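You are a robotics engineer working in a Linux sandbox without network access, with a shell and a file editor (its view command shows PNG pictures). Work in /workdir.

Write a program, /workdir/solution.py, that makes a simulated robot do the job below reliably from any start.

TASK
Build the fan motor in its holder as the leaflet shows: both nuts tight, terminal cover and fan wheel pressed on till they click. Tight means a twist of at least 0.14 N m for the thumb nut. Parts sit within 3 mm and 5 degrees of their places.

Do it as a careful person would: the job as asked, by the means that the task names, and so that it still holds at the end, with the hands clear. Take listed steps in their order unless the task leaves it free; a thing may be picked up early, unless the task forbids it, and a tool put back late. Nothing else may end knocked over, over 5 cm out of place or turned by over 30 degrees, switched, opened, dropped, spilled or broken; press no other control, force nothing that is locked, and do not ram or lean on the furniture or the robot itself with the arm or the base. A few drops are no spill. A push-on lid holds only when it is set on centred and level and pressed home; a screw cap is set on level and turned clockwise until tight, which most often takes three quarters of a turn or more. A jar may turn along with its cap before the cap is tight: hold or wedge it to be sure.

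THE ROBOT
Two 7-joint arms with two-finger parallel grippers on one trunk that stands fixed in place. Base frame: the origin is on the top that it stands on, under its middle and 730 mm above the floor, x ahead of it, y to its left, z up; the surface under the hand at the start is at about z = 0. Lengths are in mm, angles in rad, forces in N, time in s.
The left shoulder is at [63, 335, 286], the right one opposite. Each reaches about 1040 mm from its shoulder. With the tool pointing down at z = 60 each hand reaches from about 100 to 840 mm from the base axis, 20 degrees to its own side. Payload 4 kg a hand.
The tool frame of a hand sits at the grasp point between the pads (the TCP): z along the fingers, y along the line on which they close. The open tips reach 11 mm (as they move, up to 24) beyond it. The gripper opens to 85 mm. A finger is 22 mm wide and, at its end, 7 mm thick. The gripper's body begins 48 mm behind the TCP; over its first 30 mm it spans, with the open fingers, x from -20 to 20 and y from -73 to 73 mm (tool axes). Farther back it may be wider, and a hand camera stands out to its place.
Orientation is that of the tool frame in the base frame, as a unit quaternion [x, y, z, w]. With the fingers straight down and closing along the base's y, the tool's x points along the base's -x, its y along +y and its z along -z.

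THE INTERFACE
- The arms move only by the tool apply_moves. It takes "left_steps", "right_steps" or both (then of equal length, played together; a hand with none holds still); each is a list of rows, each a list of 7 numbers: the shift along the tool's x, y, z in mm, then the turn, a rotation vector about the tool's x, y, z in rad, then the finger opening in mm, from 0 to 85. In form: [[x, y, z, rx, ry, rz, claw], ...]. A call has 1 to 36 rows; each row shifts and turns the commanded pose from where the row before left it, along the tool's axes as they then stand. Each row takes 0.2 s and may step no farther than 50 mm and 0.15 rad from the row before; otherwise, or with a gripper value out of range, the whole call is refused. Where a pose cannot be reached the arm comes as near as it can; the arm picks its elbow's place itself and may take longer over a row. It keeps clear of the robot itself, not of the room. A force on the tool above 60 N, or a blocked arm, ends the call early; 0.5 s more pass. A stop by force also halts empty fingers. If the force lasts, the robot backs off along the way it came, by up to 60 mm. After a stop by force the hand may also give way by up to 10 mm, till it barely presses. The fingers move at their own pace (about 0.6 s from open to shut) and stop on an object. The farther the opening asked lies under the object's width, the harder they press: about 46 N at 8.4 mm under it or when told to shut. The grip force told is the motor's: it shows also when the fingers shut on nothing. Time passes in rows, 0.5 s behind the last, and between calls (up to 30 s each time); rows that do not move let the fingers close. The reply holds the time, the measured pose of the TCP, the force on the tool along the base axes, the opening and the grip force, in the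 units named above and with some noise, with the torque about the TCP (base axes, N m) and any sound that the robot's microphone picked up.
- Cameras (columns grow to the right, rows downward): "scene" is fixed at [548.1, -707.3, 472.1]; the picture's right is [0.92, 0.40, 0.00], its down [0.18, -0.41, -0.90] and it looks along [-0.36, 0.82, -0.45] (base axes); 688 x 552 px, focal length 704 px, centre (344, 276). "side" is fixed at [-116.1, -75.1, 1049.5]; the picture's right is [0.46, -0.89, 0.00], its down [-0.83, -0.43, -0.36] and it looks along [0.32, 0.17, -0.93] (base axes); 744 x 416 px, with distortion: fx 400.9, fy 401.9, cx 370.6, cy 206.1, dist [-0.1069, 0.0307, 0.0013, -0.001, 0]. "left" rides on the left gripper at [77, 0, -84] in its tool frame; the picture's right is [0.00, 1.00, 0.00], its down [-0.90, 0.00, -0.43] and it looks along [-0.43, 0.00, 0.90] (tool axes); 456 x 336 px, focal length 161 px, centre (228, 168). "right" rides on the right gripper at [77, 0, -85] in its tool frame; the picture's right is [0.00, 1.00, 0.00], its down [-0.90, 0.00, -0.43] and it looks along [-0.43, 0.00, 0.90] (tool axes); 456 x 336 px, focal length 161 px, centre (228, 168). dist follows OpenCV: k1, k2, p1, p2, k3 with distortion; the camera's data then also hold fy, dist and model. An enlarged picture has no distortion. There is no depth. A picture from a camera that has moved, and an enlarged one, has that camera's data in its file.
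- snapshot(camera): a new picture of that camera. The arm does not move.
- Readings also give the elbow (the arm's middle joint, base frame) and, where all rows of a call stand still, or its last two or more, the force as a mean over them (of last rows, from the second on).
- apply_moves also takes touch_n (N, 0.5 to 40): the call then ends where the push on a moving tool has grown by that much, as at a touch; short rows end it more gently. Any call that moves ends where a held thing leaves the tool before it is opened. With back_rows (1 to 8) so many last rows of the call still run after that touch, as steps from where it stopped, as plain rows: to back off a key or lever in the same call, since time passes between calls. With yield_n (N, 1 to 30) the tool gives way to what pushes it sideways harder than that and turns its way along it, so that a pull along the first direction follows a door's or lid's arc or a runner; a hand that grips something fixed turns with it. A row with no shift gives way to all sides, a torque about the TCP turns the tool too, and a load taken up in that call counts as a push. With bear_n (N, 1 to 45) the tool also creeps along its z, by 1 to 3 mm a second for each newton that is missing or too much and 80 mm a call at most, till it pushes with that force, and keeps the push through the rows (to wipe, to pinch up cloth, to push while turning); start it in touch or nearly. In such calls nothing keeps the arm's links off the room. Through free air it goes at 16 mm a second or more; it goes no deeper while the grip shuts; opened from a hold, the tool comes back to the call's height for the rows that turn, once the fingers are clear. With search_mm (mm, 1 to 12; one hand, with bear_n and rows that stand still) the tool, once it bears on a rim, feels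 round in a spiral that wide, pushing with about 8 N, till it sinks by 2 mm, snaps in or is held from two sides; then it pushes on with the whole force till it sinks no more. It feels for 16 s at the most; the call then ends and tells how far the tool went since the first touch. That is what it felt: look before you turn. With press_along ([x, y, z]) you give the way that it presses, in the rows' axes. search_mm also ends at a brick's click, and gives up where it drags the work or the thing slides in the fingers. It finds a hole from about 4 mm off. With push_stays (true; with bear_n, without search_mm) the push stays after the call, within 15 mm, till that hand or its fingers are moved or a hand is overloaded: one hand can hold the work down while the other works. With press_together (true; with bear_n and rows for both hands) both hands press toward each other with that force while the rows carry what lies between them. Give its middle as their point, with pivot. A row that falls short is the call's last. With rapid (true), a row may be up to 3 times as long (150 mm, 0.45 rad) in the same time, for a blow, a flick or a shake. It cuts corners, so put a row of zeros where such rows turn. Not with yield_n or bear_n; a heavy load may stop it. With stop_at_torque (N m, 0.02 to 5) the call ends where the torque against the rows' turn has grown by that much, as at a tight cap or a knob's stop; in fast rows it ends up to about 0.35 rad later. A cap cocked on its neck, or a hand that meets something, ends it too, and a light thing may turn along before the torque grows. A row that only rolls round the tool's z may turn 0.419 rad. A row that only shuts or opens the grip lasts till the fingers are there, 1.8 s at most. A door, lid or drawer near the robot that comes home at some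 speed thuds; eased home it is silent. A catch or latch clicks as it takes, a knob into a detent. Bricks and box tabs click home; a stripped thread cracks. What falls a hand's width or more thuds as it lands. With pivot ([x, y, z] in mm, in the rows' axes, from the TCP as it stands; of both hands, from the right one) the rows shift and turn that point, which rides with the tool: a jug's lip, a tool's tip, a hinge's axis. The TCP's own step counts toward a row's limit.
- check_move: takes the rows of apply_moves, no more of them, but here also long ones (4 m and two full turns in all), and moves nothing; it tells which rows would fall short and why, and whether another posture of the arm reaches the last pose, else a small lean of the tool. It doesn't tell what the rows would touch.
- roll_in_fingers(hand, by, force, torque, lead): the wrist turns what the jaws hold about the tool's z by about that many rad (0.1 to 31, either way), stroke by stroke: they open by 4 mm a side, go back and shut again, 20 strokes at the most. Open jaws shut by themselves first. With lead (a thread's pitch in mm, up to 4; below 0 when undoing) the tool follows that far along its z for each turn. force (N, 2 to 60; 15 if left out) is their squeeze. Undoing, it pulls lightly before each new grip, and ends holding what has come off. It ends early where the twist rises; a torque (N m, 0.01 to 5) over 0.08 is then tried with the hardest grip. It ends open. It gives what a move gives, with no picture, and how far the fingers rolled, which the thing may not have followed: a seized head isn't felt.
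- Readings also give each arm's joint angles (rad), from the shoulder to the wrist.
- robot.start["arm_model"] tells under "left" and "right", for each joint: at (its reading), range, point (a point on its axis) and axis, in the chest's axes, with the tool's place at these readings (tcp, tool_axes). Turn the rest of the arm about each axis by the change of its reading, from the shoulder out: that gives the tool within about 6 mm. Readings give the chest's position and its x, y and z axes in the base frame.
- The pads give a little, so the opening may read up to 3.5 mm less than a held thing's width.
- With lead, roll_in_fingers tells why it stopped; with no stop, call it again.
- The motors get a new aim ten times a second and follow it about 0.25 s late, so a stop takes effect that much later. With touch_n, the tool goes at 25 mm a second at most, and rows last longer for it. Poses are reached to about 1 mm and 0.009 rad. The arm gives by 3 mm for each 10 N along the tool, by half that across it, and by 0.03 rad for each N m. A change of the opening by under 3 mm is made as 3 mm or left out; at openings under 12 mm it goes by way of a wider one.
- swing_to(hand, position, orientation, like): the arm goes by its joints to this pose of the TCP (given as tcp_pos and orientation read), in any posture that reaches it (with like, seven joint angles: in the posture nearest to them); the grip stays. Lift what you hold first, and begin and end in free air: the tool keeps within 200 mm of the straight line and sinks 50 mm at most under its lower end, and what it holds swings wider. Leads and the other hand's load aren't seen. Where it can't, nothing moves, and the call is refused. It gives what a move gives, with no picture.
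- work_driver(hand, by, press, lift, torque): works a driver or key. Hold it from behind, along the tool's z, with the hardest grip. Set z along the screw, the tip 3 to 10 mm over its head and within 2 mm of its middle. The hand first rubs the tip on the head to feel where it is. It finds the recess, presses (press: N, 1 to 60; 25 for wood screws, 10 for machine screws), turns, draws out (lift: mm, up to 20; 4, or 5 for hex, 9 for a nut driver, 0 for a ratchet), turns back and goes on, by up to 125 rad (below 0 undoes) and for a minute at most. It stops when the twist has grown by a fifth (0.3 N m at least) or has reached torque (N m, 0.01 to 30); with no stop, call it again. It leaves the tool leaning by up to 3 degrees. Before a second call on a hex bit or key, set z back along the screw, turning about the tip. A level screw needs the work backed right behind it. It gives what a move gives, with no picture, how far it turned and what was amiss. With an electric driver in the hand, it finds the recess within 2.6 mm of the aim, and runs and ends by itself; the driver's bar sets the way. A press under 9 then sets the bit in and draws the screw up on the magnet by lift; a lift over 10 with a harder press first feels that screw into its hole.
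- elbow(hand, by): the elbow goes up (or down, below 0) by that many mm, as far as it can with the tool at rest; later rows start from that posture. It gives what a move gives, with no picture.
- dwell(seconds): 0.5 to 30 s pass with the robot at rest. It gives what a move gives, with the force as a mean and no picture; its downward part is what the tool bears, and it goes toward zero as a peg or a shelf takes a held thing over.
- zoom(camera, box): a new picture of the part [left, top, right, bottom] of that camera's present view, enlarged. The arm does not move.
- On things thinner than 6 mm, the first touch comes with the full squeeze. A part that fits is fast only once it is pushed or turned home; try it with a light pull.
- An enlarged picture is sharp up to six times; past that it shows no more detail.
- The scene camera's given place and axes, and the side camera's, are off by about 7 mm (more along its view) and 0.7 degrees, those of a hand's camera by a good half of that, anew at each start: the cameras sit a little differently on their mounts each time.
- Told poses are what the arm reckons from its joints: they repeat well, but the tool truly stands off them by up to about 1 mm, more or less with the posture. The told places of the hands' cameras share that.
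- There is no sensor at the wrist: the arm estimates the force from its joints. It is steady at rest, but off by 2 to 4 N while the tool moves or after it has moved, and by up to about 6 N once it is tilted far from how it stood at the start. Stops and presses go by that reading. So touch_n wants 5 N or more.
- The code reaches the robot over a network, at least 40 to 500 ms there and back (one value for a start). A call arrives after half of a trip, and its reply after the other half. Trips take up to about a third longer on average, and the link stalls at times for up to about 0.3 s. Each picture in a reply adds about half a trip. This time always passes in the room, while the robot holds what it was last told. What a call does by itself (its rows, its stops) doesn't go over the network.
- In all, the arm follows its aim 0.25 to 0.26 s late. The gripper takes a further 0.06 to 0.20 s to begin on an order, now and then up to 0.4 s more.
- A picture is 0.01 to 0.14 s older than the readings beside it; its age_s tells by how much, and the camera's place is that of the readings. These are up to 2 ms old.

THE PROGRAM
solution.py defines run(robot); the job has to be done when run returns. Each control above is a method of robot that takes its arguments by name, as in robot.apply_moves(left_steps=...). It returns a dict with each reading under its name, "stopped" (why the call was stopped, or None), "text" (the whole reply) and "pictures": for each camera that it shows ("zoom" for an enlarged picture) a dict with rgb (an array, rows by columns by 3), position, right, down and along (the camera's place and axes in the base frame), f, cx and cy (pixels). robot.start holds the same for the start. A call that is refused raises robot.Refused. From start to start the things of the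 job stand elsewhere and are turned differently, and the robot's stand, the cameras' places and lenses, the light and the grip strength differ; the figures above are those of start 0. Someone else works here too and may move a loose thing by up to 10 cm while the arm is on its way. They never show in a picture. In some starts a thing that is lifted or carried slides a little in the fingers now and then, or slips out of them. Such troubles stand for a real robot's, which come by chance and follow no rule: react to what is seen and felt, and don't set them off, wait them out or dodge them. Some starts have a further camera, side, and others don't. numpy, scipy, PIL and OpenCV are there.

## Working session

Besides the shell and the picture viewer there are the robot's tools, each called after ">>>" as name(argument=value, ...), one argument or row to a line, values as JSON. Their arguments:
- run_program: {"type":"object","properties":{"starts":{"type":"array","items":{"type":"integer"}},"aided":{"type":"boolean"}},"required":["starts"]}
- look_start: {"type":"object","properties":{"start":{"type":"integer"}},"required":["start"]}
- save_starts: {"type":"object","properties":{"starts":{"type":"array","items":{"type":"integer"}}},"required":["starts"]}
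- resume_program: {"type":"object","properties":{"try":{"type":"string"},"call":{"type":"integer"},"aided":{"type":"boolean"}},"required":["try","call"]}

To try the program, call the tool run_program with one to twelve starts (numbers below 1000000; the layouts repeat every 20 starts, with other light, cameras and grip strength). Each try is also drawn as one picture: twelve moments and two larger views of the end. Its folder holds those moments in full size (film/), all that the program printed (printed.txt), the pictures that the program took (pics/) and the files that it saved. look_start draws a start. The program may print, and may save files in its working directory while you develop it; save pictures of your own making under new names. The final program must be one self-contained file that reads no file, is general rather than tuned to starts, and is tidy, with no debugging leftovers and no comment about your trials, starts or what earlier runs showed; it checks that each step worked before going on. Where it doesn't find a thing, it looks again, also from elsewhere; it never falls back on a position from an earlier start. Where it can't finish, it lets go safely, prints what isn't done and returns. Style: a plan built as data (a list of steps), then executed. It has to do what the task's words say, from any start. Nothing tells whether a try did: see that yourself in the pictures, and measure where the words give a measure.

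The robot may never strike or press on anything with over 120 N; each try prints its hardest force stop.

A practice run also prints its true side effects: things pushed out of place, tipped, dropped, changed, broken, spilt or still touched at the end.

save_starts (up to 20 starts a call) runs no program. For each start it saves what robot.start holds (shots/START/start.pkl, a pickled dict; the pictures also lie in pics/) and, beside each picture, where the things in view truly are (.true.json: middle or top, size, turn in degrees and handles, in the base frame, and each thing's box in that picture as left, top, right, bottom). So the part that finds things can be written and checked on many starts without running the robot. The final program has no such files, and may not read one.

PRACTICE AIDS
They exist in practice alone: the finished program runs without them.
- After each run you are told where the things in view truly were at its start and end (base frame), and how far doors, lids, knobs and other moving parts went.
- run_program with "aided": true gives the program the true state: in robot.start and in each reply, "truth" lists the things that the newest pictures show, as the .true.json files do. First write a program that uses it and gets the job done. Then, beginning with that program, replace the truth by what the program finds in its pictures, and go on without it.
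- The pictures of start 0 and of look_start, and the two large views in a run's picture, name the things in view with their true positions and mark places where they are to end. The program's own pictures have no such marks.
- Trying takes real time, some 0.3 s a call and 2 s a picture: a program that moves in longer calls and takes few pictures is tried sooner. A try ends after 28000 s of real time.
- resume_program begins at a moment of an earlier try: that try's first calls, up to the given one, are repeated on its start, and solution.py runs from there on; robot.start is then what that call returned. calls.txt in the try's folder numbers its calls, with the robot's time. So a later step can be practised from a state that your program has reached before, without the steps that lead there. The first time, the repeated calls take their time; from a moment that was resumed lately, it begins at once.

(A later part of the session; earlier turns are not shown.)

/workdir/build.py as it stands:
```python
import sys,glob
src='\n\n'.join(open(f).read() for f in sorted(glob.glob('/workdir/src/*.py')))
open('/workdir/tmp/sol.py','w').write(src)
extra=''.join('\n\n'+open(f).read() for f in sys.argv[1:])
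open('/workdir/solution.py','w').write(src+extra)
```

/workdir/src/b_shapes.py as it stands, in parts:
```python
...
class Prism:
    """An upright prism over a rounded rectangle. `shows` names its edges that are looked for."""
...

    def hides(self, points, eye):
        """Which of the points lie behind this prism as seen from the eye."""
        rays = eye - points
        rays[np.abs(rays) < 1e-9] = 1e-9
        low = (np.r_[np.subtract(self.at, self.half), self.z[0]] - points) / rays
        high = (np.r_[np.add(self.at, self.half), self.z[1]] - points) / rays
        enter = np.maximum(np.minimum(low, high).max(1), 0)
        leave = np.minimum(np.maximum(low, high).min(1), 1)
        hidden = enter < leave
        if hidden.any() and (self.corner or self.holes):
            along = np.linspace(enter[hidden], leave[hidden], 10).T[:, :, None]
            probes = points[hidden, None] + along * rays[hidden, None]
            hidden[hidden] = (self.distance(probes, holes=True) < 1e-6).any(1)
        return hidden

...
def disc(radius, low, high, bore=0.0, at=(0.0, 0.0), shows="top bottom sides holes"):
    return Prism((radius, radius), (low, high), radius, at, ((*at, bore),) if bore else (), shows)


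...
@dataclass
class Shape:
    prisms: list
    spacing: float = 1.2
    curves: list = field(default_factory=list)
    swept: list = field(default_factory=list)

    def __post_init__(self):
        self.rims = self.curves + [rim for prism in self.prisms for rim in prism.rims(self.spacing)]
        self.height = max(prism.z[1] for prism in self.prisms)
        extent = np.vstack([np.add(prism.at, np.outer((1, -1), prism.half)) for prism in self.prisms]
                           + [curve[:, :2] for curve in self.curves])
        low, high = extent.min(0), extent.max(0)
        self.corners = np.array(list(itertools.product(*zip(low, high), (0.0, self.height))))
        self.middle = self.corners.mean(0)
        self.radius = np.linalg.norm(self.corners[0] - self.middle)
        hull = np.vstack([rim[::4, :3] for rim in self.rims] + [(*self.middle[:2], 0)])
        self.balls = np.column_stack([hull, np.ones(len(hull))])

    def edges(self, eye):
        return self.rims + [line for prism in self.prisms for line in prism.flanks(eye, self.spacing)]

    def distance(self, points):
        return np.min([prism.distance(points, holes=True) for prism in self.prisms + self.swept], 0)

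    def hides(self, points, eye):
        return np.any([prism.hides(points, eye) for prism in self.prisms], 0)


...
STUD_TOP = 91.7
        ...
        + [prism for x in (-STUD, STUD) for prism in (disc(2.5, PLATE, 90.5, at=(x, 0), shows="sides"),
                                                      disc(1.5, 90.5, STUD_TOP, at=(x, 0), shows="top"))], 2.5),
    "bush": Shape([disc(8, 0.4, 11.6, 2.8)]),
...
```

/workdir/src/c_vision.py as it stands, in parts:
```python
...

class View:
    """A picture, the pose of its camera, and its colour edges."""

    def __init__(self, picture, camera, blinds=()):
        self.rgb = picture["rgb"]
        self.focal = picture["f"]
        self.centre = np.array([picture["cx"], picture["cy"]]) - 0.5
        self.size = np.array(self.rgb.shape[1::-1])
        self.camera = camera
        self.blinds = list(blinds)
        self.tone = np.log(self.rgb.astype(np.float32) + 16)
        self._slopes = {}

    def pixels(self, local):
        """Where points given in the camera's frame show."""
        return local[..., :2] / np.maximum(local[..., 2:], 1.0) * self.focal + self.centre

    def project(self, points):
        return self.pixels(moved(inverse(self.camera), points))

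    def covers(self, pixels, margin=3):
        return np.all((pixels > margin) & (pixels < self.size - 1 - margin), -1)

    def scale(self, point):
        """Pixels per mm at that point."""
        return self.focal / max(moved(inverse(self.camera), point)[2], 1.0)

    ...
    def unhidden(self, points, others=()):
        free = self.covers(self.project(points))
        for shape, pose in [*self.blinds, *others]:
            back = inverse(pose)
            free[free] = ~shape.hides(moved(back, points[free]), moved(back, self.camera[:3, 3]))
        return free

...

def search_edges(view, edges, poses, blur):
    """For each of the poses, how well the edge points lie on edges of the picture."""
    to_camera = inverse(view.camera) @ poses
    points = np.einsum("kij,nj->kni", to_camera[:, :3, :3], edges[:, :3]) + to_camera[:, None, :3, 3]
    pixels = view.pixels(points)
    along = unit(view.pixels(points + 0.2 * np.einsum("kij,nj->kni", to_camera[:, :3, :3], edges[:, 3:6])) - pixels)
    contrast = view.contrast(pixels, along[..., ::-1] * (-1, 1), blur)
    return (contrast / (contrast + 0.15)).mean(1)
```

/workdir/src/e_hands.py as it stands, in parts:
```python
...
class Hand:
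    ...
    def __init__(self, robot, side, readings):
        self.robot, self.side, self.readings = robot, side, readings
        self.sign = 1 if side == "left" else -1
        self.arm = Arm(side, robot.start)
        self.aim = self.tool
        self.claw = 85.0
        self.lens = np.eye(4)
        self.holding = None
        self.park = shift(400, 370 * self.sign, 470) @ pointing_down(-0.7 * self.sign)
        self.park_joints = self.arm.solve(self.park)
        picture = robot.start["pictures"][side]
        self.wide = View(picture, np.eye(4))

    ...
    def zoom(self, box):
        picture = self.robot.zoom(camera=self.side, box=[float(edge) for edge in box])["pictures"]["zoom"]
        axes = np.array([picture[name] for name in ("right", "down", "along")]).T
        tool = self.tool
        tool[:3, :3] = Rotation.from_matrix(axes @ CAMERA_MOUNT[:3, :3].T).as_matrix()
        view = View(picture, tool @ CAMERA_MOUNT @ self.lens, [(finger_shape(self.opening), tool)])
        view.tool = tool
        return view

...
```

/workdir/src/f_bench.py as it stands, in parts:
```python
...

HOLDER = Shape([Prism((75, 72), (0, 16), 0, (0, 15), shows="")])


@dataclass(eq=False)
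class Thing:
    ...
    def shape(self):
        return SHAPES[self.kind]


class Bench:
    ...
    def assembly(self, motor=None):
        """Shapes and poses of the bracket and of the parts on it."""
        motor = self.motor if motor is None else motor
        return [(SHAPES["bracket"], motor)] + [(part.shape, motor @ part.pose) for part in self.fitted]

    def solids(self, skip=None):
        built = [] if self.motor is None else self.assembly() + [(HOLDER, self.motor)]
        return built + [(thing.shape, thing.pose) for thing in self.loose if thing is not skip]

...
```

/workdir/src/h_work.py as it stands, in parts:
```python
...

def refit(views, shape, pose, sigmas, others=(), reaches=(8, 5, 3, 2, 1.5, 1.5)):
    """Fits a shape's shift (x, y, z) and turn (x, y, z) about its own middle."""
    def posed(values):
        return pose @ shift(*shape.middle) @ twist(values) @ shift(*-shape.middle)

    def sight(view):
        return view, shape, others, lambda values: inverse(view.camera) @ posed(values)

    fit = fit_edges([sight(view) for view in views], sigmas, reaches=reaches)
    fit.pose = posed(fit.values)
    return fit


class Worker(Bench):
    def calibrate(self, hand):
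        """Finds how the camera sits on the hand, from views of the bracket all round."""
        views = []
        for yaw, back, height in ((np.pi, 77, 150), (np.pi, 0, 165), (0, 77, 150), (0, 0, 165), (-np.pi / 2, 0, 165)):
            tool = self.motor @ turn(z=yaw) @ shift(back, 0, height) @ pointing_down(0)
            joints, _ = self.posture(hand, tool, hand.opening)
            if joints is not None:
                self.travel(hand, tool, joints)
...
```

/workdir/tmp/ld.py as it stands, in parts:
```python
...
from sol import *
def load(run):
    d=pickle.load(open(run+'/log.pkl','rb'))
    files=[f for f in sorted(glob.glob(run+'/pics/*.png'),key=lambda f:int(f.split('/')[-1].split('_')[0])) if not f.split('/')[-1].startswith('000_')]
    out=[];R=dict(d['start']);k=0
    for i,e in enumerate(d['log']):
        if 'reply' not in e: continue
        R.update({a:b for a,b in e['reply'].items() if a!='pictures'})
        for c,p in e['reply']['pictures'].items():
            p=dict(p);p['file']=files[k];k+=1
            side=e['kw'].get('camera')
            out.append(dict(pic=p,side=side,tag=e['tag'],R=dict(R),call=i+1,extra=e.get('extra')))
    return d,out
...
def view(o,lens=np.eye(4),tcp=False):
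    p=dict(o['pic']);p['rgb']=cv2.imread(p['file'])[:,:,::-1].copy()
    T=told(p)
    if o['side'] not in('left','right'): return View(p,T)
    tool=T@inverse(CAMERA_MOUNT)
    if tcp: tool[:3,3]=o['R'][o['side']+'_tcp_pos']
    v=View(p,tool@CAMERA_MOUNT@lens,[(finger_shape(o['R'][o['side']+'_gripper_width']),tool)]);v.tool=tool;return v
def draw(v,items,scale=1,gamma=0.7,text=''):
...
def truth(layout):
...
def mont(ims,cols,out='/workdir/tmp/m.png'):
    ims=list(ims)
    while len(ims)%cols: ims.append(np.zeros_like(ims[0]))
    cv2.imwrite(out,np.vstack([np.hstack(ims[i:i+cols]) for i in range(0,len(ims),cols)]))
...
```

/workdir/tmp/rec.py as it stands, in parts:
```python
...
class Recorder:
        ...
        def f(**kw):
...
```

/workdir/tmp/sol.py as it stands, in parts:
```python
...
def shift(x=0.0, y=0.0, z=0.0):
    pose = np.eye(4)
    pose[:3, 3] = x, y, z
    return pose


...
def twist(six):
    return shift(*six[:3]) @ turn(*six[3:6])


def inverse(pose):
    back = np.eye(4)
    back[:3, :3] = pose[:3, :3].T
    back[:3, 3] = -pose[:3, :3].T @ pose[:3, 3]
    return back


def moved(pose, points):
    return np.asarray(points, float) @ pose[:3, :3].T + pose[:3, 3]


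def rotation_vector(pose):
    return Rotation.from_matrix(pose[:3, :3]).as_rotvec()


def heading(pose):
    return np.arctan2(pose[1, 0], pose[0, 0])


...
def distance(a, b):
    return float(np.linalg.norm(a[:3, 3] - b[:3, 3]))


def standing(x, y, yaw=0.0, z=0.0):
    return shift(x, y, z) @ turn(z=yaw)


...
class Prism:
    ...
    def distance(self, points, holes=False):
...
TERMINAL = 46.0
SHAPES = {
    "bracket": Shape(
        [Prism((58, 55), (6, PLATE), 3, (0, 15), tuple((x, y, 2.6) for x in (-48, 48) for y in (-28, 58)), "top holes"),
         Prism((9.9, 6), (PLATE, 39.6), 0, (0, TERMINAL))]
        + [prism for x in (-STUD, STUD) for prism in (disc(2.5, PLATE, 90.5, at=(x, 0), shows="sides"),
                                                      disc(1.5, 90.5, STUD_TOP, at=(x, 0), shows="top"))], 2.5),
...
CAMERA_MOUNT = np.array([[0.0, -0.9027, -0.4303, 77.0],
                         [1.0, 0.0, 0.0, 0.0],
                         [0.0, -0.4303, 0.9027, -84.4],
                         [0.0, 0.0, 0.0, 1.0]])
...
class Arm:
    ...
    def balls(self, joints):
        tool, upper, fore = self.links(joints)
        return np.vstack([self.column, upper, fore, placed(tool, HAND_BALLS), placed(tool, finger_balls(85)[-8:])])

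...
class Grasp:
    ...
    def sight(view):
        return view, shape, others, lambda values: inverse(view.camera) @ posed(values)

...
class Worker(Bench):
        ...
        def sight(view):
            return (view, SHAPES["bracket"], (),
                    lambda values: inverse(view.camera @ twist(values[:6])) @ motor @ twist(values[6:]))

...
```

View /workdir/tmp/m.png

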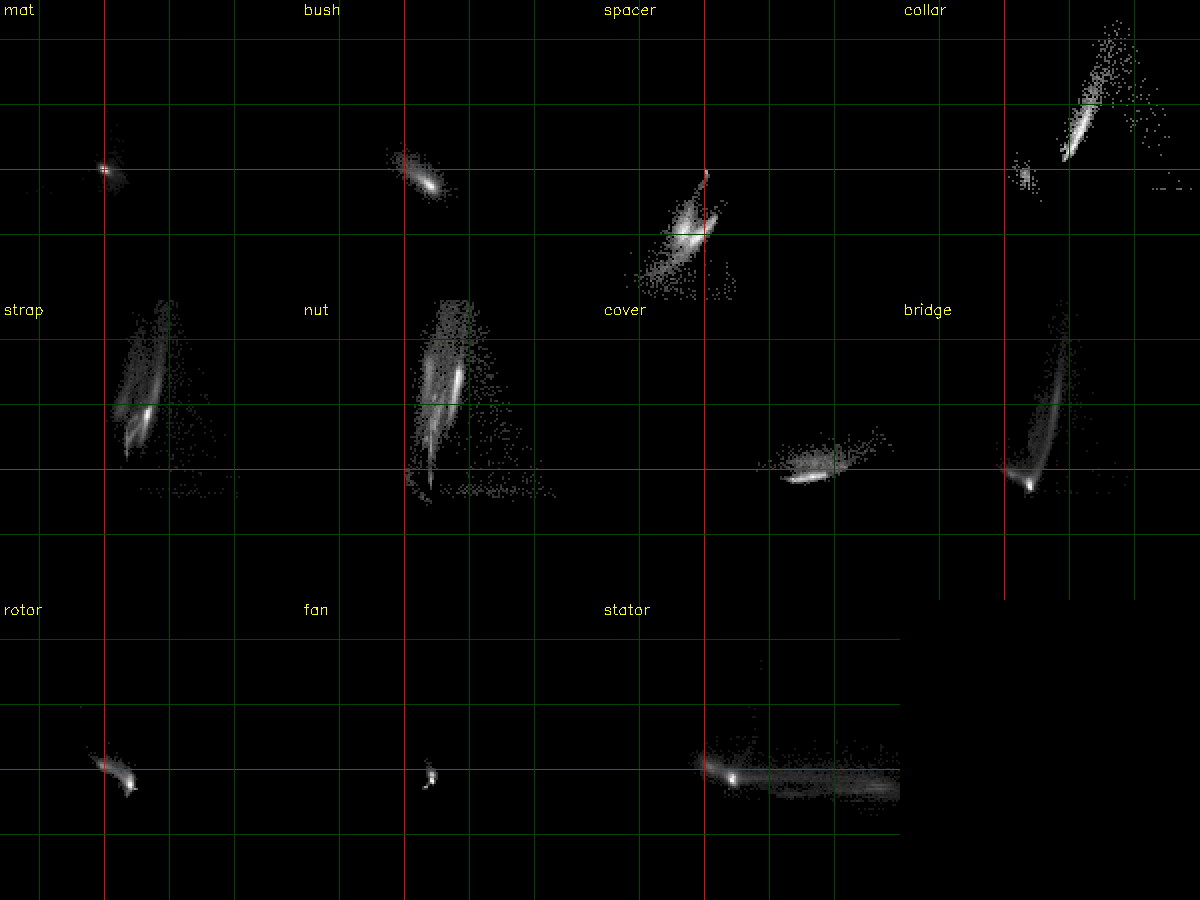

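```bash
cd /workdir && python - <<'E'
import sys; sys.path.insert(0,'/workdir/tmp')
from ld import *
d=pickle.load(open('runs/015_start10/log.pkl','rb'))
for e in d['log']:
    if 'reply' in e and 'snap' in e['reply']['text']: print([k for k in e['reply'] if not k.startswith(('left','right'))], e['reply'].get('heard'), e['reply']['text'][-200:]); break
d=pickle.load(open('runs/010_start10/log.pkl','rb'))
aim={}
def T(r,s):
    P=shift(*r[s+'_tcp_pos']);P[:3,:3]=Rotation.from_quat(r[s+'_orientation']).as_matrix();return P
n=0
for i,e in enumerate(d['log']):
    if 'reply' not in e or e['name']=='zoom': continue
    kw=e['kw'];r=e['reply']
    if e['name']=='swing_to':
        s=kw['hand'];P=shift(*kw['position']);P[:3,:3]=Rotation.from_quat(kw['orientation']).as_matrix();aim[s]=P; mv='swing'
    else:
        s='left' if 'left_steps' in kw else 'right'; P0=aim[s]
        for row in kw[s+'_steps']: aim[s]=aim[s]@twist(row)
        mv=(aim[s]-P0)[:3,3].round(1)
    if 40<i<115: print(i,s[0],mv,(T(r,s)-aim[s])[:3,3].round(1),np.degrees(rotation_vector(T(r,s)@inverse(aim[s]))).round(1),'STOP' if r['stopped'] else '')
    if r['stopped'] or 'bear_n' in kw: aim[s]=T(r,s)
E
grep -v "^  refit" runs/015_start10/trace.txt | sed -n '/^cover/,/^fan/p' | cut -c1-220
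```

```text
['stopped', 'text', 'time', 'chest position', 'chest axes', 'heard', 'truth', 'pictures'] snap , -158.9, 627.9]
right joints allow a turn about the tool's z of: [4.712, -3.142]
chest position: [-0.2, -0.1, 285.9]
chest axes: [[1.0, 0.0, 0.0004], [0.0, 1.0, 0.0], [-0.0004, 0.0, 1.0]]
heard: snap
41 l [ 0.  0. 48.] [-0.   0.2  0.5] [-0.1  0.1  0.2] 
42 l swing [-0.7 -0.3 -0.6] [-0.1  0.2 -0.1] 
43 l [0. 0. 0.] [-0.4 -0.  -0.4] [-0.3  0.2  0.1] 
45 l [ -2.1  59.6 -14.9] [-0.1  0.2  0.2] [-0.3  0.2  0.2] 
48 l [-0.   0.6 -9.4] [-0.8  0.1 -0.2] [-0.2  0.2  0.2] 
49 l [ 0.   0.  -7.5] [-0.5 -0.1  0.4] [-0.2  0.2  0.2] 
50 l [  0.    0.  -68.7] [-0.2  0.2 -0.3] [-0.1  0.2  0.2] 
51 l [ 0.  0. -9.] [-0.7  0.6  5.8] [-0.2  0.2  0.2] STOP
52 l [0. 0. 0.] [ 0.  -0.1  0. ] [0. 0. 0.] 
53 l [  0.    0.  105.7] [-0.1 -0.5  0. ] [ 0.1 -0.1 -0. ] 
55 l swing [-0.4 -0.1  0. ] [-0.1 -0.2 -0.1] 
56 l [0. 0. 0.] [-0.3  0.  -0.2] [ 0.2  0.  -0.2] 
58 l [  0.2  -0.4 -48.4] [ 0.1  0.2 -0.8] [ 0.1  0.2 -0.2] 
59 l [  0.    0.  -11.6] [ 0.  -0.  -0.4] [ 0.2  0.  -0.2] 
61 l [0. 0. 0.] [ 0.  -0.1 -0.3] [ 0.2  0.  -0.2] 
62 l [ 0.  0. 12.] [ 0.3 -0.2  0.4] [ 0.2  0.  -0.2] 
63 l [ 0.  0. 48.] [-0.8 -0.1  0.3] [ 0.  0. -0.] 
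64 l swing [-0.2  0.3 -0.1] [-0.1 -0.   0.1] 
65 l [0. 0. 0.] [-0.1  0.4 -0.3] [-0.2 -0.1  0.2] 
67 l [ -0.   59.8 -14.9] [ 0.1 -0.1  0.4] [-0.2 -0.1  0. ] 
70 l [ 0.1 -0.1 -9.3] [-0.3  0.  -0.1] [-0.2 -0.1  0. ] 
71 l [ 0.   0.  -7.5] [-0.4  0.1  0.1] [-0.2 -0.1  0. ] 
72 l [  0.    0.  -68.7] [ 0.   0.  54.4] [-0.2 -0.2  0. ] STOP
73 l [0. 0. 0.] [-0.1  0.   0. ] [0. 0. 0.] 
74 l [ 0.   0.  48.2] [-0.1  0.1  0. ] [0. 0. 0.] 
76 l swing [ 0.3 -0.3 -0.5] [ 0.   0.  -0.2] 
77 l [0. 0. 0.] [ 0.  -0.5 -0.3] [ 0.1 -0.1 -0.2] 
79 l [ -0.8  -0.5 -44.3] [-0.2  0.6 -0.5] [0.2 0.  0.1] 
80 l [  0.    0.  -15.7] [ 0.4 -0.3  0.2] [ 0.1 -0.1  0.1] 
82 l [0. 0. 0.] [ 0.5 -0.4  0.4] [ 0.1 -0.1  0.1] 
83 l [ 0.  0. 12.] [-0.5  0.1  0.2] [ 0.1 -0.1  0.1] 
84 l [ 0.  0. 48.] [0.8 0.6 1. ] [ 0.1 -0.2  0.1] 
85 l swing [-0.1 -0.3  0.8] [0.  0.  0.2] 
86 l [0. 0. 0.] [ 0.4 -0.1  0.4] [-0.1  0.1  0.2] 
88 l [ -0.2  59.6 -15.1] [-0.3  0.2  0. ] [-0.1  0.1  0.2] 
91 l [-0.3  0.6 -9.7] [-0.6  0.3 -0.4] [ 0.1  0.1 -0.2] 
92 l [ 0.   0.  -7.5] [-0.  -0.3  0.2] [ 0.1  0.1 -0.2] 
93 l [  0.    0.  -56.7] [-0.2  0.1 -0.2] [ 0.1  0.1 -0.1] 
94 l [ 0.  0. -9.] [-0.3 -0.   4.9] [ 0.1  0.1 -0.1] STOP
95 l [0. 0. 0.] [ 0.   0.  -0.1] [0. 0. 0.] 
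96 l [ 0.   0.  96.5] [ 0.2 -0.2  0.1] [0. 0. 0.] 
98 l swing [ 0.1 -0.4 -0.6] [ 0.1 -0.1 -0. ] 
99 l [0. 0. 0.] [ 0.1 -0.4 -0.7] [ 0.1 -0.1 -0. ] 
101 l [  0.7  -0.6 -28.8] [-0.1 -0.   0. ] [0.1 0.  0.1] 
102 l [  0.    0.  -31.2] [-0.3  0.2 -0.5] [ 0.1 -0.1  0.2] 
104 l [0. 0. 0.] [-0.3 -0.  -0.5] [ 0.1 -0.1  0.2] 
105 l [ 0.  0. 12.] [ 0.5 -0.2  0.1] [0.1 0.  0.2] 
106 l [ 0.  0. 48.] [-0.3 -0.   0. ] [0.2 0.1 0.2] 
107 l [ 0.   0.  72.3] [-0.7 -0.3 -0.3] [0.1 0.1 0.2] 
108 l swing [ 0.5 -0.3 -0.2] [ 0.   0.  -0.1] 
109 l [  0.    0.  -14.1] [-0.4  0.3 -0.6] [ 0.   0.  -0.1] 
110 l [0. 0. 0.] [-0.3  0.2 -0.4] [ 0.   0.  -0.1] 
112 l [ 59.9   0.  -15. ] [-0.2 -0.2 -0.1] [ 0.   0.  -0.1] 
cover right [ 260. -122.] tilt 0.0 cost 0.28
  width 12.8 35.4
  motor [ 0.16  0.37 -0.25] -0.23 0.99 191
  motor [-0.49 -0.05  0.07] -0.08 1.0 152
   above t 857.0 part [-0.29 46.41 72.82] F [-2.3 -0.2 -0.1] w 12.8 stop None | []
STATE covera call 96
   enter t 859.6 part [-0.18 45.92 69.02] F [-3.9  0.6  1.6] w 12.8 stop stopped in row 9 (right hand): the force on the tool changed by as much as was asked; the commanded pose now lies on the row's line, as far along a
[([386.0, 10.0, 76.0], -91.0, 0, [69.0, 84.0]), ([354.0, 10.0, 49.0], -91.0, 0, [6.0, 92.0])]
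   bear10 t 862.2 part [-0.39 46.01 69.12] F [-5.5 -1.   9.4] w 12.8 stop None | []
[([386.0, 10.0, 77.0], -91.0, 1, [69.0, 84.0]), ([354.0, 10.0, 49.0], -91.0, 0, [6.0, 92.0])]
   bear20 t 864.9 part [-0.59 46.01 68.92] F [-7.4 -3.  18.9] w 12.8 stop None | []
[([386.0, 10.0, 76.0], -91.0, 1, [69.0, 83.0]), ([354.0, 10.0, 49.0], -91.0, 0, [6.0, 92.0])]
   bear30 t 867.6 part [-0.77 46.11 68.32] F [-9.9 -5.9 29.9] w 12.8 stop None | []
[([386.0, 11.0, 76.0], -91.0, 2, [69.0, 83.0]), ([354.0, 10.0, 49.0], -91.0, 0, [6.0, 92.0])]
[([385.0, 10.0, 71.0], -90.0, 0, [64.0, 78.0]), ([354.0, 10.0, 49.0], -91.0, 0, [6.0, 92.0])]
   touch t 875.4 part [ -0.53  47.03 102.53] F [-2.4  0.7  0.7] w 0.0 stop stopped in row 7 (right hand): the force on the tool changed by as much as was asked; the commanded pose now lies on the row's line, as far along
   bear20 t 877.7 part [ -0.74  47.63 101.83] F [-5.8 -2.5 19.8] w 0.0 stop None | []
[([385.0, 11.0, 71.0], -90.0, 2, [64.0, 78.0]), ([354.0, 10.0, 49.0], -91.0, 0, [6.0, 92.0])]
   bear30 t 880.3 part [ -0.54  47.53 100.53] F [-7.3 -7.1 30.6] w 0.0 stop None | ['heard: snap']
[([385.0, 10.0, 70.0], -90.0, 3, [63.0, 77.0]), ([354.0, 10.0, 49.0], -91.0, 0, [6.0, 92.0])]
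   bear45 t 883.0 part [ -0.64  47.53 100.43] F [-10.4 -10.5  46. ] w 0.0 stop None | []
[([385.0, 10.0, 70.0], -90.0, 3, [63.0, 77.0]), ([354.0, 10.0, 49.0], -91.0, 0, [6.0, 92.0])]
[([385.0, 10.0, 70.0], -90.0, 0, [63.0, 77.0]), ([354.0, 10.0, 49.0], -91.0, 0, [6.0, 92.0])]
STATE 12 call 118
fan right [ 419.31 -256.53] tilt 0.0 cost 0.06
```

```bash
cd /workdir && python - <<'E'
import sys; sys.path.insert(0,'/workdir/tmp')
from ld import *
def ch(rgb):
    r,g,b=rgb.astype(float).transpose(2,0,1); m=(g>1.08*r)&(g>1.03*b); t=np.log(np.median(rgb[m],0)+16); return np.array([t[0]-t[1],t[2]-t[1],t[1],m.mean()])
for run in sorted(glob.glob('runs/009*'))[:8]:
    d,o=load(run)
    for s in('left','right'):
        c0=ch(d['start']['pictures'][s]['rgb']); C=np.array([ch(view(x).rgb) for x in o if x['side']==s])
        print(run[-7:],s,c0,(C-c0).min(0)[:3],(C-c0).max(0)[:3])
E
```

```text
_start0 left [-0.21 -0.16  4.64  0.48] [-0.01 -0.   -0.01] [-0.    0.01  0.17]
_start0 right [-0.21 -0.13  4.79  0.63] [-0.01 -0.01 -0.04] [0.   0.   0.08]
_start1 left [-0.19 -0.15  4.8   0.32] [-0.01 -0.01 -0.09] [0.01 0.   0.06]
_start1 right [-0.16 -0.17  4.93  0.53] [-0.   -0.   -0.15] [0.   0.01 0.05]
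start10 left [-0.21 -0.22  4.96  0.47] [-0.   -0.   -0.16] [0.01 0.01 0.06]
start10 right [-0.19 -0.2   4.87  0.4 ] [-0.   -0.01 -0.01] [0.   0.01 0.13]
start11 left [-0.21 -0.17  4.99  0.45] [ 0.   -0.01 -0.19] [0.01 0.   0.11]
start11 right [-0.15 -0.22  5.09  0.31] [-0.01  0.   -0.23] [ 0.    0.   -0.02]
start12 left [-0.15 -0.15  4.72  0.42] [-0.01 -0.02 -0.1 ] [-0.01 -0.01  0.21]
start12 right [-0.22 -0.12  4.9   0.54] [-0.02 -0.01 -0.11] [-0.01  0.01  0.11]
start13 left [-0.18 -0.19  4.81  0.47] [-0.01 -0.   -0.29] [0.01 0.01 0.06]
start13 right [-0.15 -0.18  4.7   0.43] [-0.01 -0.01 -0.1 ] [0.01 0.   0.19]
_start3 left [-0.22 -0.14  4.55  0.55] [-0.02 -0.01  0.03] [-0.01 -0.01  0.27]
_start3 right [-0.22 -0.16  4.63  0.54] [-0.02 -0.01  0.05] [-0.01  0.    0.24]
_start5 left [-0.15 -0.2   5.07  0.3 ] [-0.01 -0.   -0.13] [0.   0.   0.11]
_start5 right [-0.14 -0.21  4.95  0.32] [-0.01 -0.01 -0.14] [-0.    0.01  0.08]
```

```bash
cd /workdir && cp -r src tmp/src_ctx2 && python - <<'E'
import re
p='src/b_shapes.py'; s=open(p).read()
s=s.replace('''class Shape:
    prisms: list''','''class Shape:
    """Prisms, further edges (`curves`), and further room that it takes up (`swept`)."""
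    prisms: list''')
s=s.replace('''    def hides(self, points, eye):
        return np.any([prism.hides(points, eye) for prism in self.prisms], 0)''','''    def hides(self, points, eye, swept=False):
        return np.any([prism.hides(points, eye) for prism in self.prisms + self.swept * swept], 0)''')
s=s.replace('''disc(1.5, 90.5, STUD_TOP, at=(x, 0), shows="top"))], 2.5),''','''disc(1.5, 90.5, STUD_TOP, at=(x, 0), shows="top"))], 2.5,
        swept=[Prism((75, 72), (0, 16), 0, (0, 15))]),''')
s=s.replace('''        self.radius = np.linalg.norm(self.corners[0] - self.middle)
''','''        self.radius = np.linalg.norm(self.corners[0] - self.middle)
        self.breadth = max(np.hypot(*(high - low)) / 2 if self.curves == [] else 0, (high - low).max() / 2)
''') if False else s
open(p,'w').write(s)

p='src/c_vision.py'; s=open(p).read()
s=s.replace('''class View:
    """A picture, the pose of its camera, and its colour edges."""

    def __init__(self, picture, camera, blinds=()):
        self.rgb = picture["rgb"]
        self.focal = picture["f"]
        self.centre = np.array([picture["cx"], picture["cy"]]) - 0.5
        self.size = np.array(self.rgb.shape[1::-1])
        self.camera = camera
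        self.blinds = list(blinds)
        self.tone = np.log(self.rgb.astype(np.float32) + 16)
        self._slopes = {}
''','''MAT, PLAIN, BLUE, GOLD, ORANGE, RED, UNSEEN = range(7)


def mat_tone(picture):
    """The log colour of the green mat, which serves as the camera's white balance."""
    red, green, blue = picture["rgb"].astype(float).transpose(2, 0, 1)
    return np.log(np.median(picture["rgb"][(green > 1.08 * red) & (green > 1.03 * blue)], 0) + 16)


class View:
    """A picture, the pose of its camera, its colours and its edges. `blinds` are shapes that block the sight."""

    def __init__(self, picture, camera, mat, blinds=()):
        self.rgb = picture["rgb"]
        self.focal = picture["f"]
        self.centre = np.array([picture["cx"], picture["cy"]]) - 0.5
        self.size = np.array(self.rgb.shape[1::-1])
        self.camera = camera
        self.blinds = list(blinds)
        self.tone = (np.log(self.rgb + 16.0) - mat).astype(np.float32)
        self._slopes = {}

    @functools.cached_property
    def colours(self):
        red, green, blue = cv2.GaussianBlur(self.tone, (0, 0), 0.7).transpose(2, 0, 1)
        chroma = (red - green) + 1j * (blue - green)
        hue, vivid = np.angle(chroma - (0.2 + 0.11j), deg=True), np.abs(chroma - (0.2 + 0.11j)) > 0.22
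        return np.select([(np.abs(chroma) < 0.11) & (green > -0.8), ~vivid, (hue > 90) & (hue < 165),
                          (hue > -120) & (hue <= -62), (hue > -62) & (hue <= -27), (hue > -27) & (hue < 30)],
                         [MAT, PLAIN, BLUE, GOLD, ORANGE, RED], PLAIN).astype(np.uint8)

    def colours_at(self, points):
        """The colours at a grid of points."""
        return cv2.remap(self.colours, self.project(points).astype(np.float32), None, cv2.INTER_NEAREST,
                         borderValue=UNSEEN)

    def silhouette(self, shape, pose, others=(), swept=False):
        """Colours on a grid round the shape, where the shape shows in it, and where other things do."""
        corners = self.project(moved(pose, shape.middle + 1.25 * (shape.corners - shape.middle)))
        low, high = np.maximum(corners.min(0) - 6, 0), np.minimum(corners.max(0) + 6, self.size - 1)
        stride = int(max(high - low) / 60) + 1
        pixels = np.mgrid[int(low[0]):int(max(high[0], low[0] + 1)):stride,
                          int(low[1]):int(max(high[1], low[1] + 1)):stride].T.clip(0, self.size - 1)
        rays = np.dstack([(pixels - self.centre) / self.focal, np.ones(pixels.shape[:2])]).reshape(-1, 3)
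        middle = moved(inverse(self.camera) @ pose, shape.middle)[2]
        to_shape = inverse(pose) @ self.camera
        inside = shape.hides(moved(to_shape, rays * (middle + 2 * shape.radius)), to_shape[:3, 3], swept)
        blocked = ~self.unhidden(moved(self.camera, rays * middle), others)
        return self.colours[pixels[..., 1], pixels[..., 0]], *(mask.reshape(pixels.shape[:2]) for mask in (inside, blocked))
''')
open(p,'w').write(s)

p='src/e_hands.py'; s=open(p).read()
s=s.replace('''        self.wide = View(picture, np.eye(4))''','''        self.mat = mat_tone(picture)
        self.wide = View(picture, np.eye(4), self.mat)''')
s=s.replace("View(picture, tool @ CAMERA_MOUNT @ self.lens, [","View(picture, tool @ CAMERA_MOUNT @ self.lens, self.mat, [")
open(p,'w').write(s)

p='src/f_bench.py'; s=open(p).read()
s=s.replace('''HOLDER = Shape([Prism((75, 72), (0, 16), 0, (0, 15), shows="")])


''','').replace("self.assembly() + [(HOLDER, self.motor)]","self.assembly()")
open(p,'w').write(s)

p='tmp/ld.py'; s=open(p).read()
s=s.replace("out.append(dict(pic=p,","out.append(dict(mat=mat_tone(d['start']['pictures'][side]) if side in('left','right') else 0,pic=p,")
s=s.replace("return View(p,T)","return View(p,T,0)").replace("tool@CAMERA_MOUNT@lens,[","tool@CAMERA_MOUNT@lens,o['mat'],[")
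s=s.replace("def load(run):","mat_tone=(lambda f,c={}: lambda p: c.setdefault(id(p['rgb']),(p,f(p)))[1] if id(p['rgb']) not in c else c[id(p['rgb'])][1])(mat_tone)\ndef load(run):")
open(p,'w').write(s)
E
python build.py && cat > tmp/v2.py <<'E'
import sys; sys.path.insert(0,'/workdir/tmp')
from ld import *
pal=np.array([(60,110,60),(200,200,200),(255,80,0),(0,220,255),(0,120,255),(0,0,255),(0,0,0)],np.uint8)
ims=[]
for run,ids in (('runs/009_start7',(0,2,4,7)),('runs/009_start11',(0,2,5,7)),('runs/009_start5',(1,2,5,7))):
    d,o=load(run); vs=[view(x) for x in o if x['tag']=='survey']
    ims+=[pal[vs[i].colours] for i in ids]
mont(ims,4)
E
python tmp/v2.py
```

```text
(no output)
```

View /workdir/tmp/m.png

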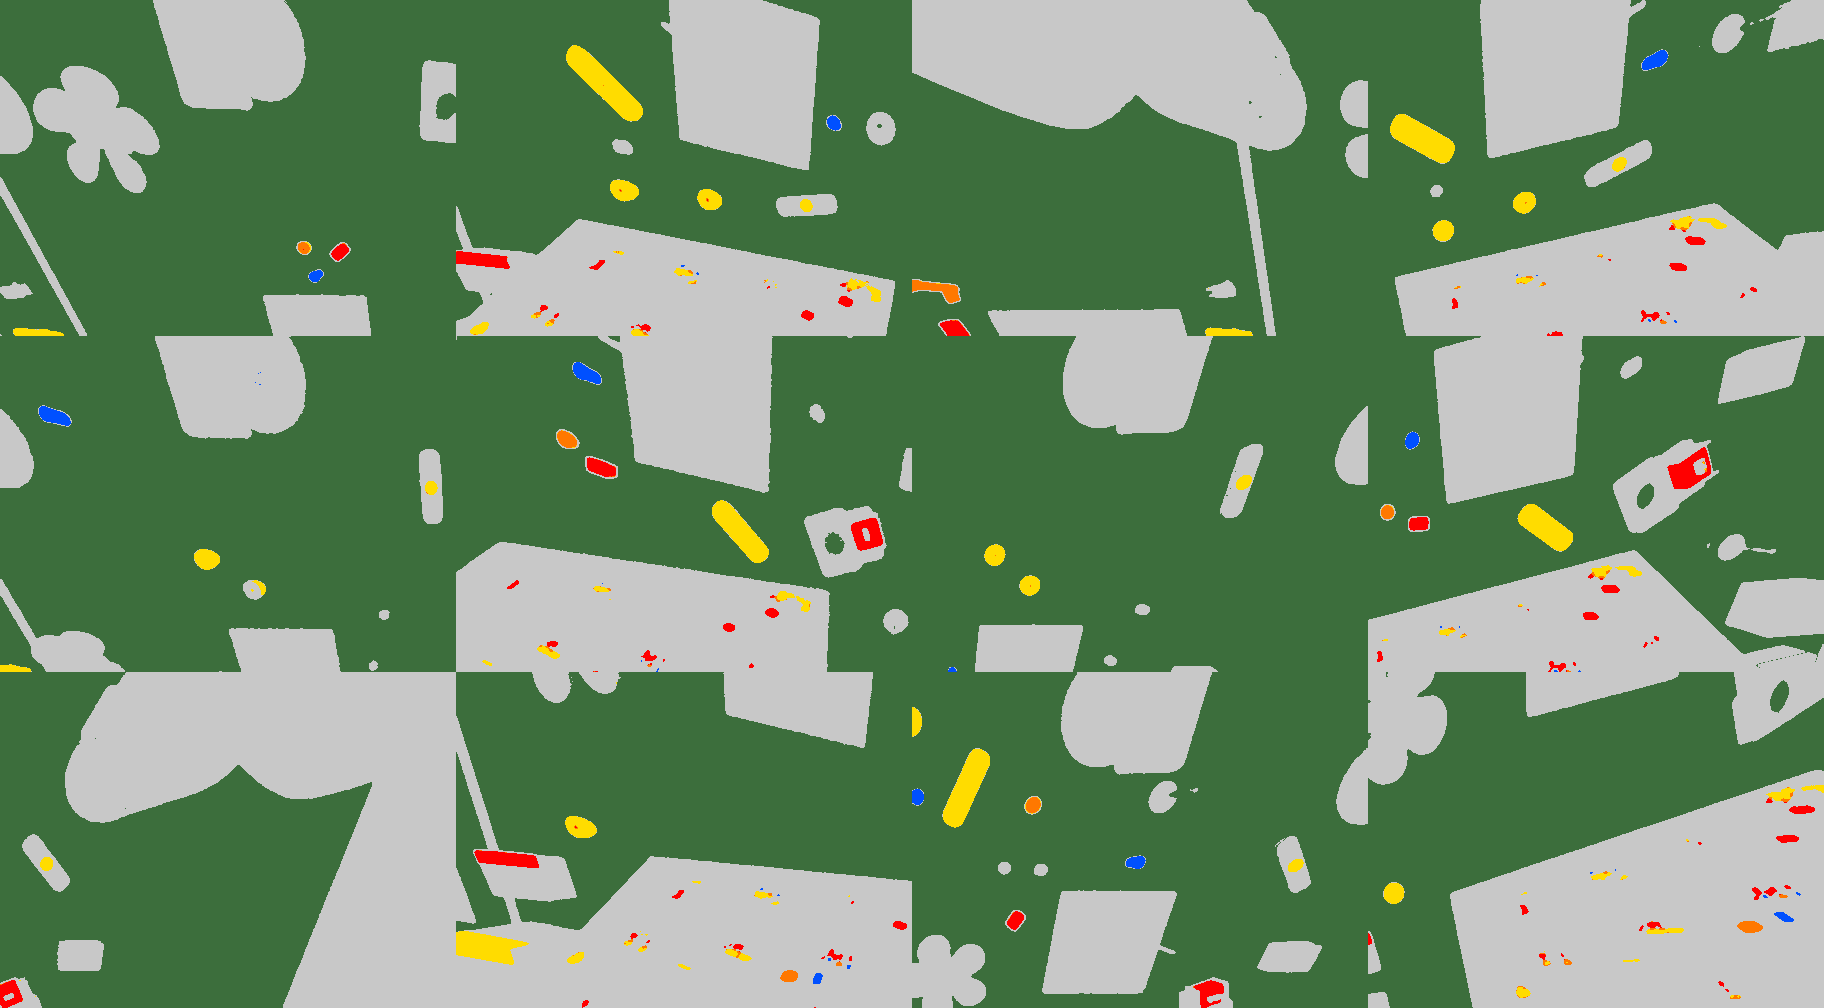

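```bash
cd /workdir && python - <<'E'
p='src/h_work.py'; s=open(p).read()
i=s.index('def refit('); j=s.index('class Worker')
ref=s[i:j]; open(p,'w').write(s[:i]+s[j:])
p='src/c_vision.py'; s=open(p).read()
s=s.replace('def search_edges(',ref+'def search_edges(')
s=s.replace("MAT, PLAIN, BLUE, GOLD, ORANGE, RED, UNSEEN = range(7)","MAT, PLAIN, BLUE, GOLD, ORANGE, RED, UNSEEN = range(7)")
open(p,'w').write(s)
E
cat > src/g_find.py <<'E'
# ---------------------------------------------------------------- finding things on the table

@dataclass
class Mark:
    """The patch by which a part is first spotted, the colours that the part shows (the patch's first), and
    the least turn after which it looks the same (0 if it is round)."""
    radius: float
    at: tuple
    colours: tuple
    period: float = 0.0


MARKS = {
    "bracket": Mark(75, (0, 15, 14), (PLAIN,), 2 * np.pi),
    "bush": Mark(8, (0, 0, 8), (PLAIN,)),
    "spacer": Mark(7, (0, 0, 11), (BLUE,)),
    "collar": Mark(7.5, (0, 0, 6), (ORANGE,)),
    "nut": Mark(10.6, (0, 0, 14), (GOLD,)),
    "cover": Mark(9, (0, 0, 9), (RED,), np.pi),
    "bridge": Mark(8, (0, 0, 10), (GOLD, PLAIN), np.pi),
    "strap": Mark(22, (0, 0, 7), (GOLD,), np.pi),
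    "stator": Mark(15, (0, TERMINAL, 18), (RED, PLAIN), 2 * np.pi),
    "rotor": Mark(15, (0, 0, 27), (PLAIN,)),
    "fan": Mark(55, (0, 0, 28), (PLAIN,), 2 * np.pi / 5),
}
TABLE = ((-100, 760), (-700, 820))


def table_grid(cell, height=0.0):
    x, y = np.meshgrid(*(np.arange(low, high, cell) for low, high in TABLE), indexing="ij")
    return np.dstack([x, y, np.full(x.shape, height)])


def spots(view, mark):
    """Places where the view shows a patch like the mark."""
    grid = table_grid(mark.radius / 5, mark.at[2])
    colours = view.colours_at(grid)
    patch, seen = (colours == mark.colours[0]).astype(np.float32), (colours != UNSEEN).astype(np.float32)
    near, far = (cv2.GaussianBlur(patch, (0, 0), blur) / (cv2.GaussianBlur(seen, (0, 0), blur) + 0.05) for blur in (3, 7))
    response = (near - far) * seen
    peaks = (response > 0.25) & (response == ndimage.maximum_filter(response, 7))
    return grid[peaks][np.argsort(-response[peaks])[:10]]


def likeness(view, kind, fit, others=(), on_mat=True):
    """From 0 to 1: how well edges, colours and the mat round it bear out that the part is at the fitted pose."""
    shape = SHAPES[kind]
    colours, inside, blocked = view.silhouette(shape, fit.pose, others)
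    right = np.isin(colours, MARKS[kind].colours)[inside & ~blocked]
    score = fit.support * right.sum() / (len(right) + 2)
    if on_mat:
        away = ndimage.distance_transform_edt(~view.silhouette(shape, fit.pose, others, swept=True)[1])
        around = (colours == MAT)[(away > 2) & (away < 6) & ~blocked]
        score *= 0.3 + 0.7 * around.sum() / (len(around) + 2)
    return score * view.covers(view.project(moved(fit.pose, shape.balls[:, :3]))).mean()


def sightings(view, kind, others=()):
    """Likenesses and poses of what may be such a part standing on the table."""
    shape, mark = SHAPES[kind], MARKS[kind]
    rims = np.vstack(shape.rims)
    rims = rims[~shape.hides(rims[:, :3] + 0.25 * rims[:, 6:], np.array([0, 0, 5000.0]))]
    rims = rims[::len(rims) // 120 + 1]
    found = []
    for spot in spots(view, mark):
        pixel = 1 / view.scale(spot)
        offsets = np.arange(-3, 4) * max(mark.radius / 12, 0.7 * pixel)
        yaws = np.arange(0, mark.period + 1e-6, max(2.5 * pixel, 3.0) / shape.radius)
        poses = np.array([standing(*spot[:2], yaw) @ shift(-mark.at[0], -mark.at[1]) for yaw in yaws])
        poses = (np.array([shift(x, y) for x in offsets for y in offsets])[:, None] @ poses).reshape(-1, 4, 4)
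        pose = poses[search_edges(view, rims, poses, max(1.2, offsets[4] / pixel / 2)).argmax()]
        fit = refit([view], shape, pose, (3, 3, 0, 0, 0, 0.1 * bool(mark.period)), others, (4, 3, 2, 1.5, 1.5))
        found.append((likeness(view, kind, fit, others), fit.pose))
    return found
E
python build.py; cat > tmp/d1.py <<'E'
import sys,time; sys.path.insert(0,'/workdir/tmp')
from ld import *
from multiprocessing import Pool
def one(run):
    L=int(run.split('start')[1]); d,o=load(run); T=truth(L); vs=[view(x) for x in o if x['tag']=='survey']; t=time.time(); out={}
    for k in MARKS:
        c=[(s,P,i) for i,v in enumerate(vs) for s,P in sightings(v,k)]
        tr=[P for kk,P in T if kk==k]
        def ok(P,Q): return distance(P,Q)<22 and (not MARKS[k].period or abs((heading(P)-heading(Q)+MARKS[k].period/2)%MARKS[k].period-MARKS[k].period/2)<.2 or k=='fan')
        good=[sorted([s for s,P,i in c if ok(P,Q)]+[0,0])[::-1][:2] for Q in tr]
        bad=sorted([(s,tuple(P[:2,3].round())) for s,P,i in c if not any(ok(P,Q) for Q in tr)])[::-1][:1]
        out[k]=(good,bad)
    return L,time.time()-t,out
if __name__=='__main__':
    R=Pool(2).map(one,sorted(glob.glob('runs/009*')+glob.glob('runs/008*')))
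    print([round(r[1]) for r in R])
    for k in MARKS:
        print(k,' | '.join(f"{L}:"+','.join('%d/%d'%(100*a,100*b) for a,b in o[k][0])+(' x%d'%(100*o[k][1][0][0]) if o[k][1] else '')+(str(tuple(map(int,o[k][1][0][1]))) if o[k][1] and o[k][1][0][0]>.45 else '') for L,t,o in R))
E
OMP_NUM_THREADS=1 OPENBLAS_NUM_THREADS=1 python tmp/d1.py
```

```text
[20, 18, 21, 23, 17, 17, 18, 16, 17, 21, 18, 17, 19, 20]
bracket 2:61/45 x34 | 4:62/56 x31 | 0:91/43 x34 | 1:40/40 x34 | 10: x58(341, 15) | 11: x88(338, -41) | 12:53/0 x28 | 13:89/66 x32 | 3:0/0 x27 | 5: x86(240, 67) | 6: x81(337, 10) | 7:0/0 x36 | 8:79/56 x26 | 9:56/51 x33
bush 2:82/72,76/69 x63(288, 395) | 4:86/85,84/78 x55(164, 328) | 0:78/73,82/81 x62(121, 396) | 1:87/82,89/0 x52(451, 451) | 10:82/81,83/1 x57(497, 124) | 11:72/55,82/76 x50(274, -463) | 12:85/76,87/71 x54(284, -412) | 13:91/84,84/78 x61(615, 232) | 3:78/68,66/34 x52(233, 205) | 5:79/75,77/72 x51(174, 291) | 6:83/74,86/74 x60(281, -401) | 7:88/71,86/61 x51(468, 119) | 8:67/54,57/44 x48(272, -323) | 9:71/69,80/0 x62(199, 23)
spacer 2:91/88,94/83 x30 | 4:92/90,97/89 x39 | 0:96/95,94/93 x33 | 1:61/54,94/87 x36 | 10:95/82,94/89 x32 | 11:95/53,95/82 x30 | 12:50/50,88/45 x50(198, -346) | 13:95/81,92/75 x27 | 3:91/42,86/80 x31 | 5:89/81,81/56 x38 | 6:85/56,95/94 x34 | 7:91/81,93/78 x28 | 8:89/87,83/82 x33 | 9:90/89,91/87 x28
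collar 2:95/82 x3 | 4:90/84 x10 | 0:91/74 x45(289, -701) | 1:88/85 x43 | 10:91/89 | 11:95/80 | 12:92/84 x4 | 13:96/18 x0 | 3:97/80 x19 | 5:91/81 x19 | 6:80/78 | 7:90/83 | 8:86/80 x13 | 9:94/84 x17
nut 2:93/78,96/89 x51(161, -268) | 4:92/85,95/93 x47(227, 105) | 0:98/96,89/88 x60(120, -154) | 1:95/93,87/38 x59(302, 309) | 10:97/92,96/93 x46(247, -242) | 11:96/95,97/19 x57(458, -23) | 12:97/75,95/94 x58(237, 11) | 13:93/93,93/93 x60(306, -226) | 3:79/78,77/7 x52(165, -199) | 5:94/89,95/37 x58(255, -368) | 6:93/90,92/87 x53(173, 196) | 7:96/94,96/92 x51(379, -153) | 8:91/73,98/93 x51(181, 54) | 9:87/80,97/93 x48(302, -376)
cover 2:90/89 x28 | 4:93/90 x27 | 0:92/90 x32 | 1:97/93 x43 | 10:89/87 x25 | 11:94/87 x21 | 12:91/85 x24 | 13:93/91 x26 | 3:90/83 x36 | 5:87/81 x40 | 6:92/87 x28 | 7:88/88 x26 | 8:93/0 x73(251, -13) | 9:91/89 x44
bridge 2:91/78 x29 | 4:89/86 x31 | 0:86/0 x35 | 1:90/0 x34 | 10:91/87 x33 | 11:88/79 x28 | 12:88/74 x36 | 13:94/80 x44 | 3:89/87 x29 | 5:93/77 x34 | 6:89/69 x37 | 7:94/82 x33 | 8:82/15 x27 | 9:85/83 x33
strap 2:86/75 x22 | 4:96/93 x19 | 0:97/96 x20 | 1:98/95 x35 | 10:96/0 x21 | 11:95/40 x20 | 12:96/89 x22 | 13:56/42 x28 | 3:89/67 x20 | 5:98/97 x36 | 6:63/60 x23 | 7:98/97 x26 | 8:97/94 x30 | 9:95/48 x35
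stator 2:90/77 x20 | 4:35/0 x22 | 0:80/32 x27 | 1:92/0 x26 | 10:93/45 x24 | 11:90/53 x4 | 12:87/78 x16 | 13:92/66 x27 | 3:78/0 x16 | 5:92/31 x15 | 6:90/88 x24 | 7:31/0 x26 | 8:82/69 x16 | 9:37/0 x17
rotor 2:78/48 x36 | 4:59/0 x41 | 0:64/0 x35 | 1:82/29 x44 | 10:70/46 x38 | 11:88/57 x38 | 12:95/53 x43 | 13:77/64 x40 | 3:81/45 x33 | 5:76/48 x39 | 6:92/38 x41 | 7:93/44 x36 | 8:89/41 x38 | 9:81/45 x36
fan 2:61/47 x28 | 4:57/20 x31 | 0:88/88 x30 | 1:85/68 x31 | 10:74/25 x28 | 11:84/44 x24 | 12:67/62 x32 | 13:82/0 x29 | 3:57/21 x23 | 5:82/69 x27 | 6:75/37 x26 | 7:84/68 x29 | 8:78/29 x20 | 9:63/54 x25
```

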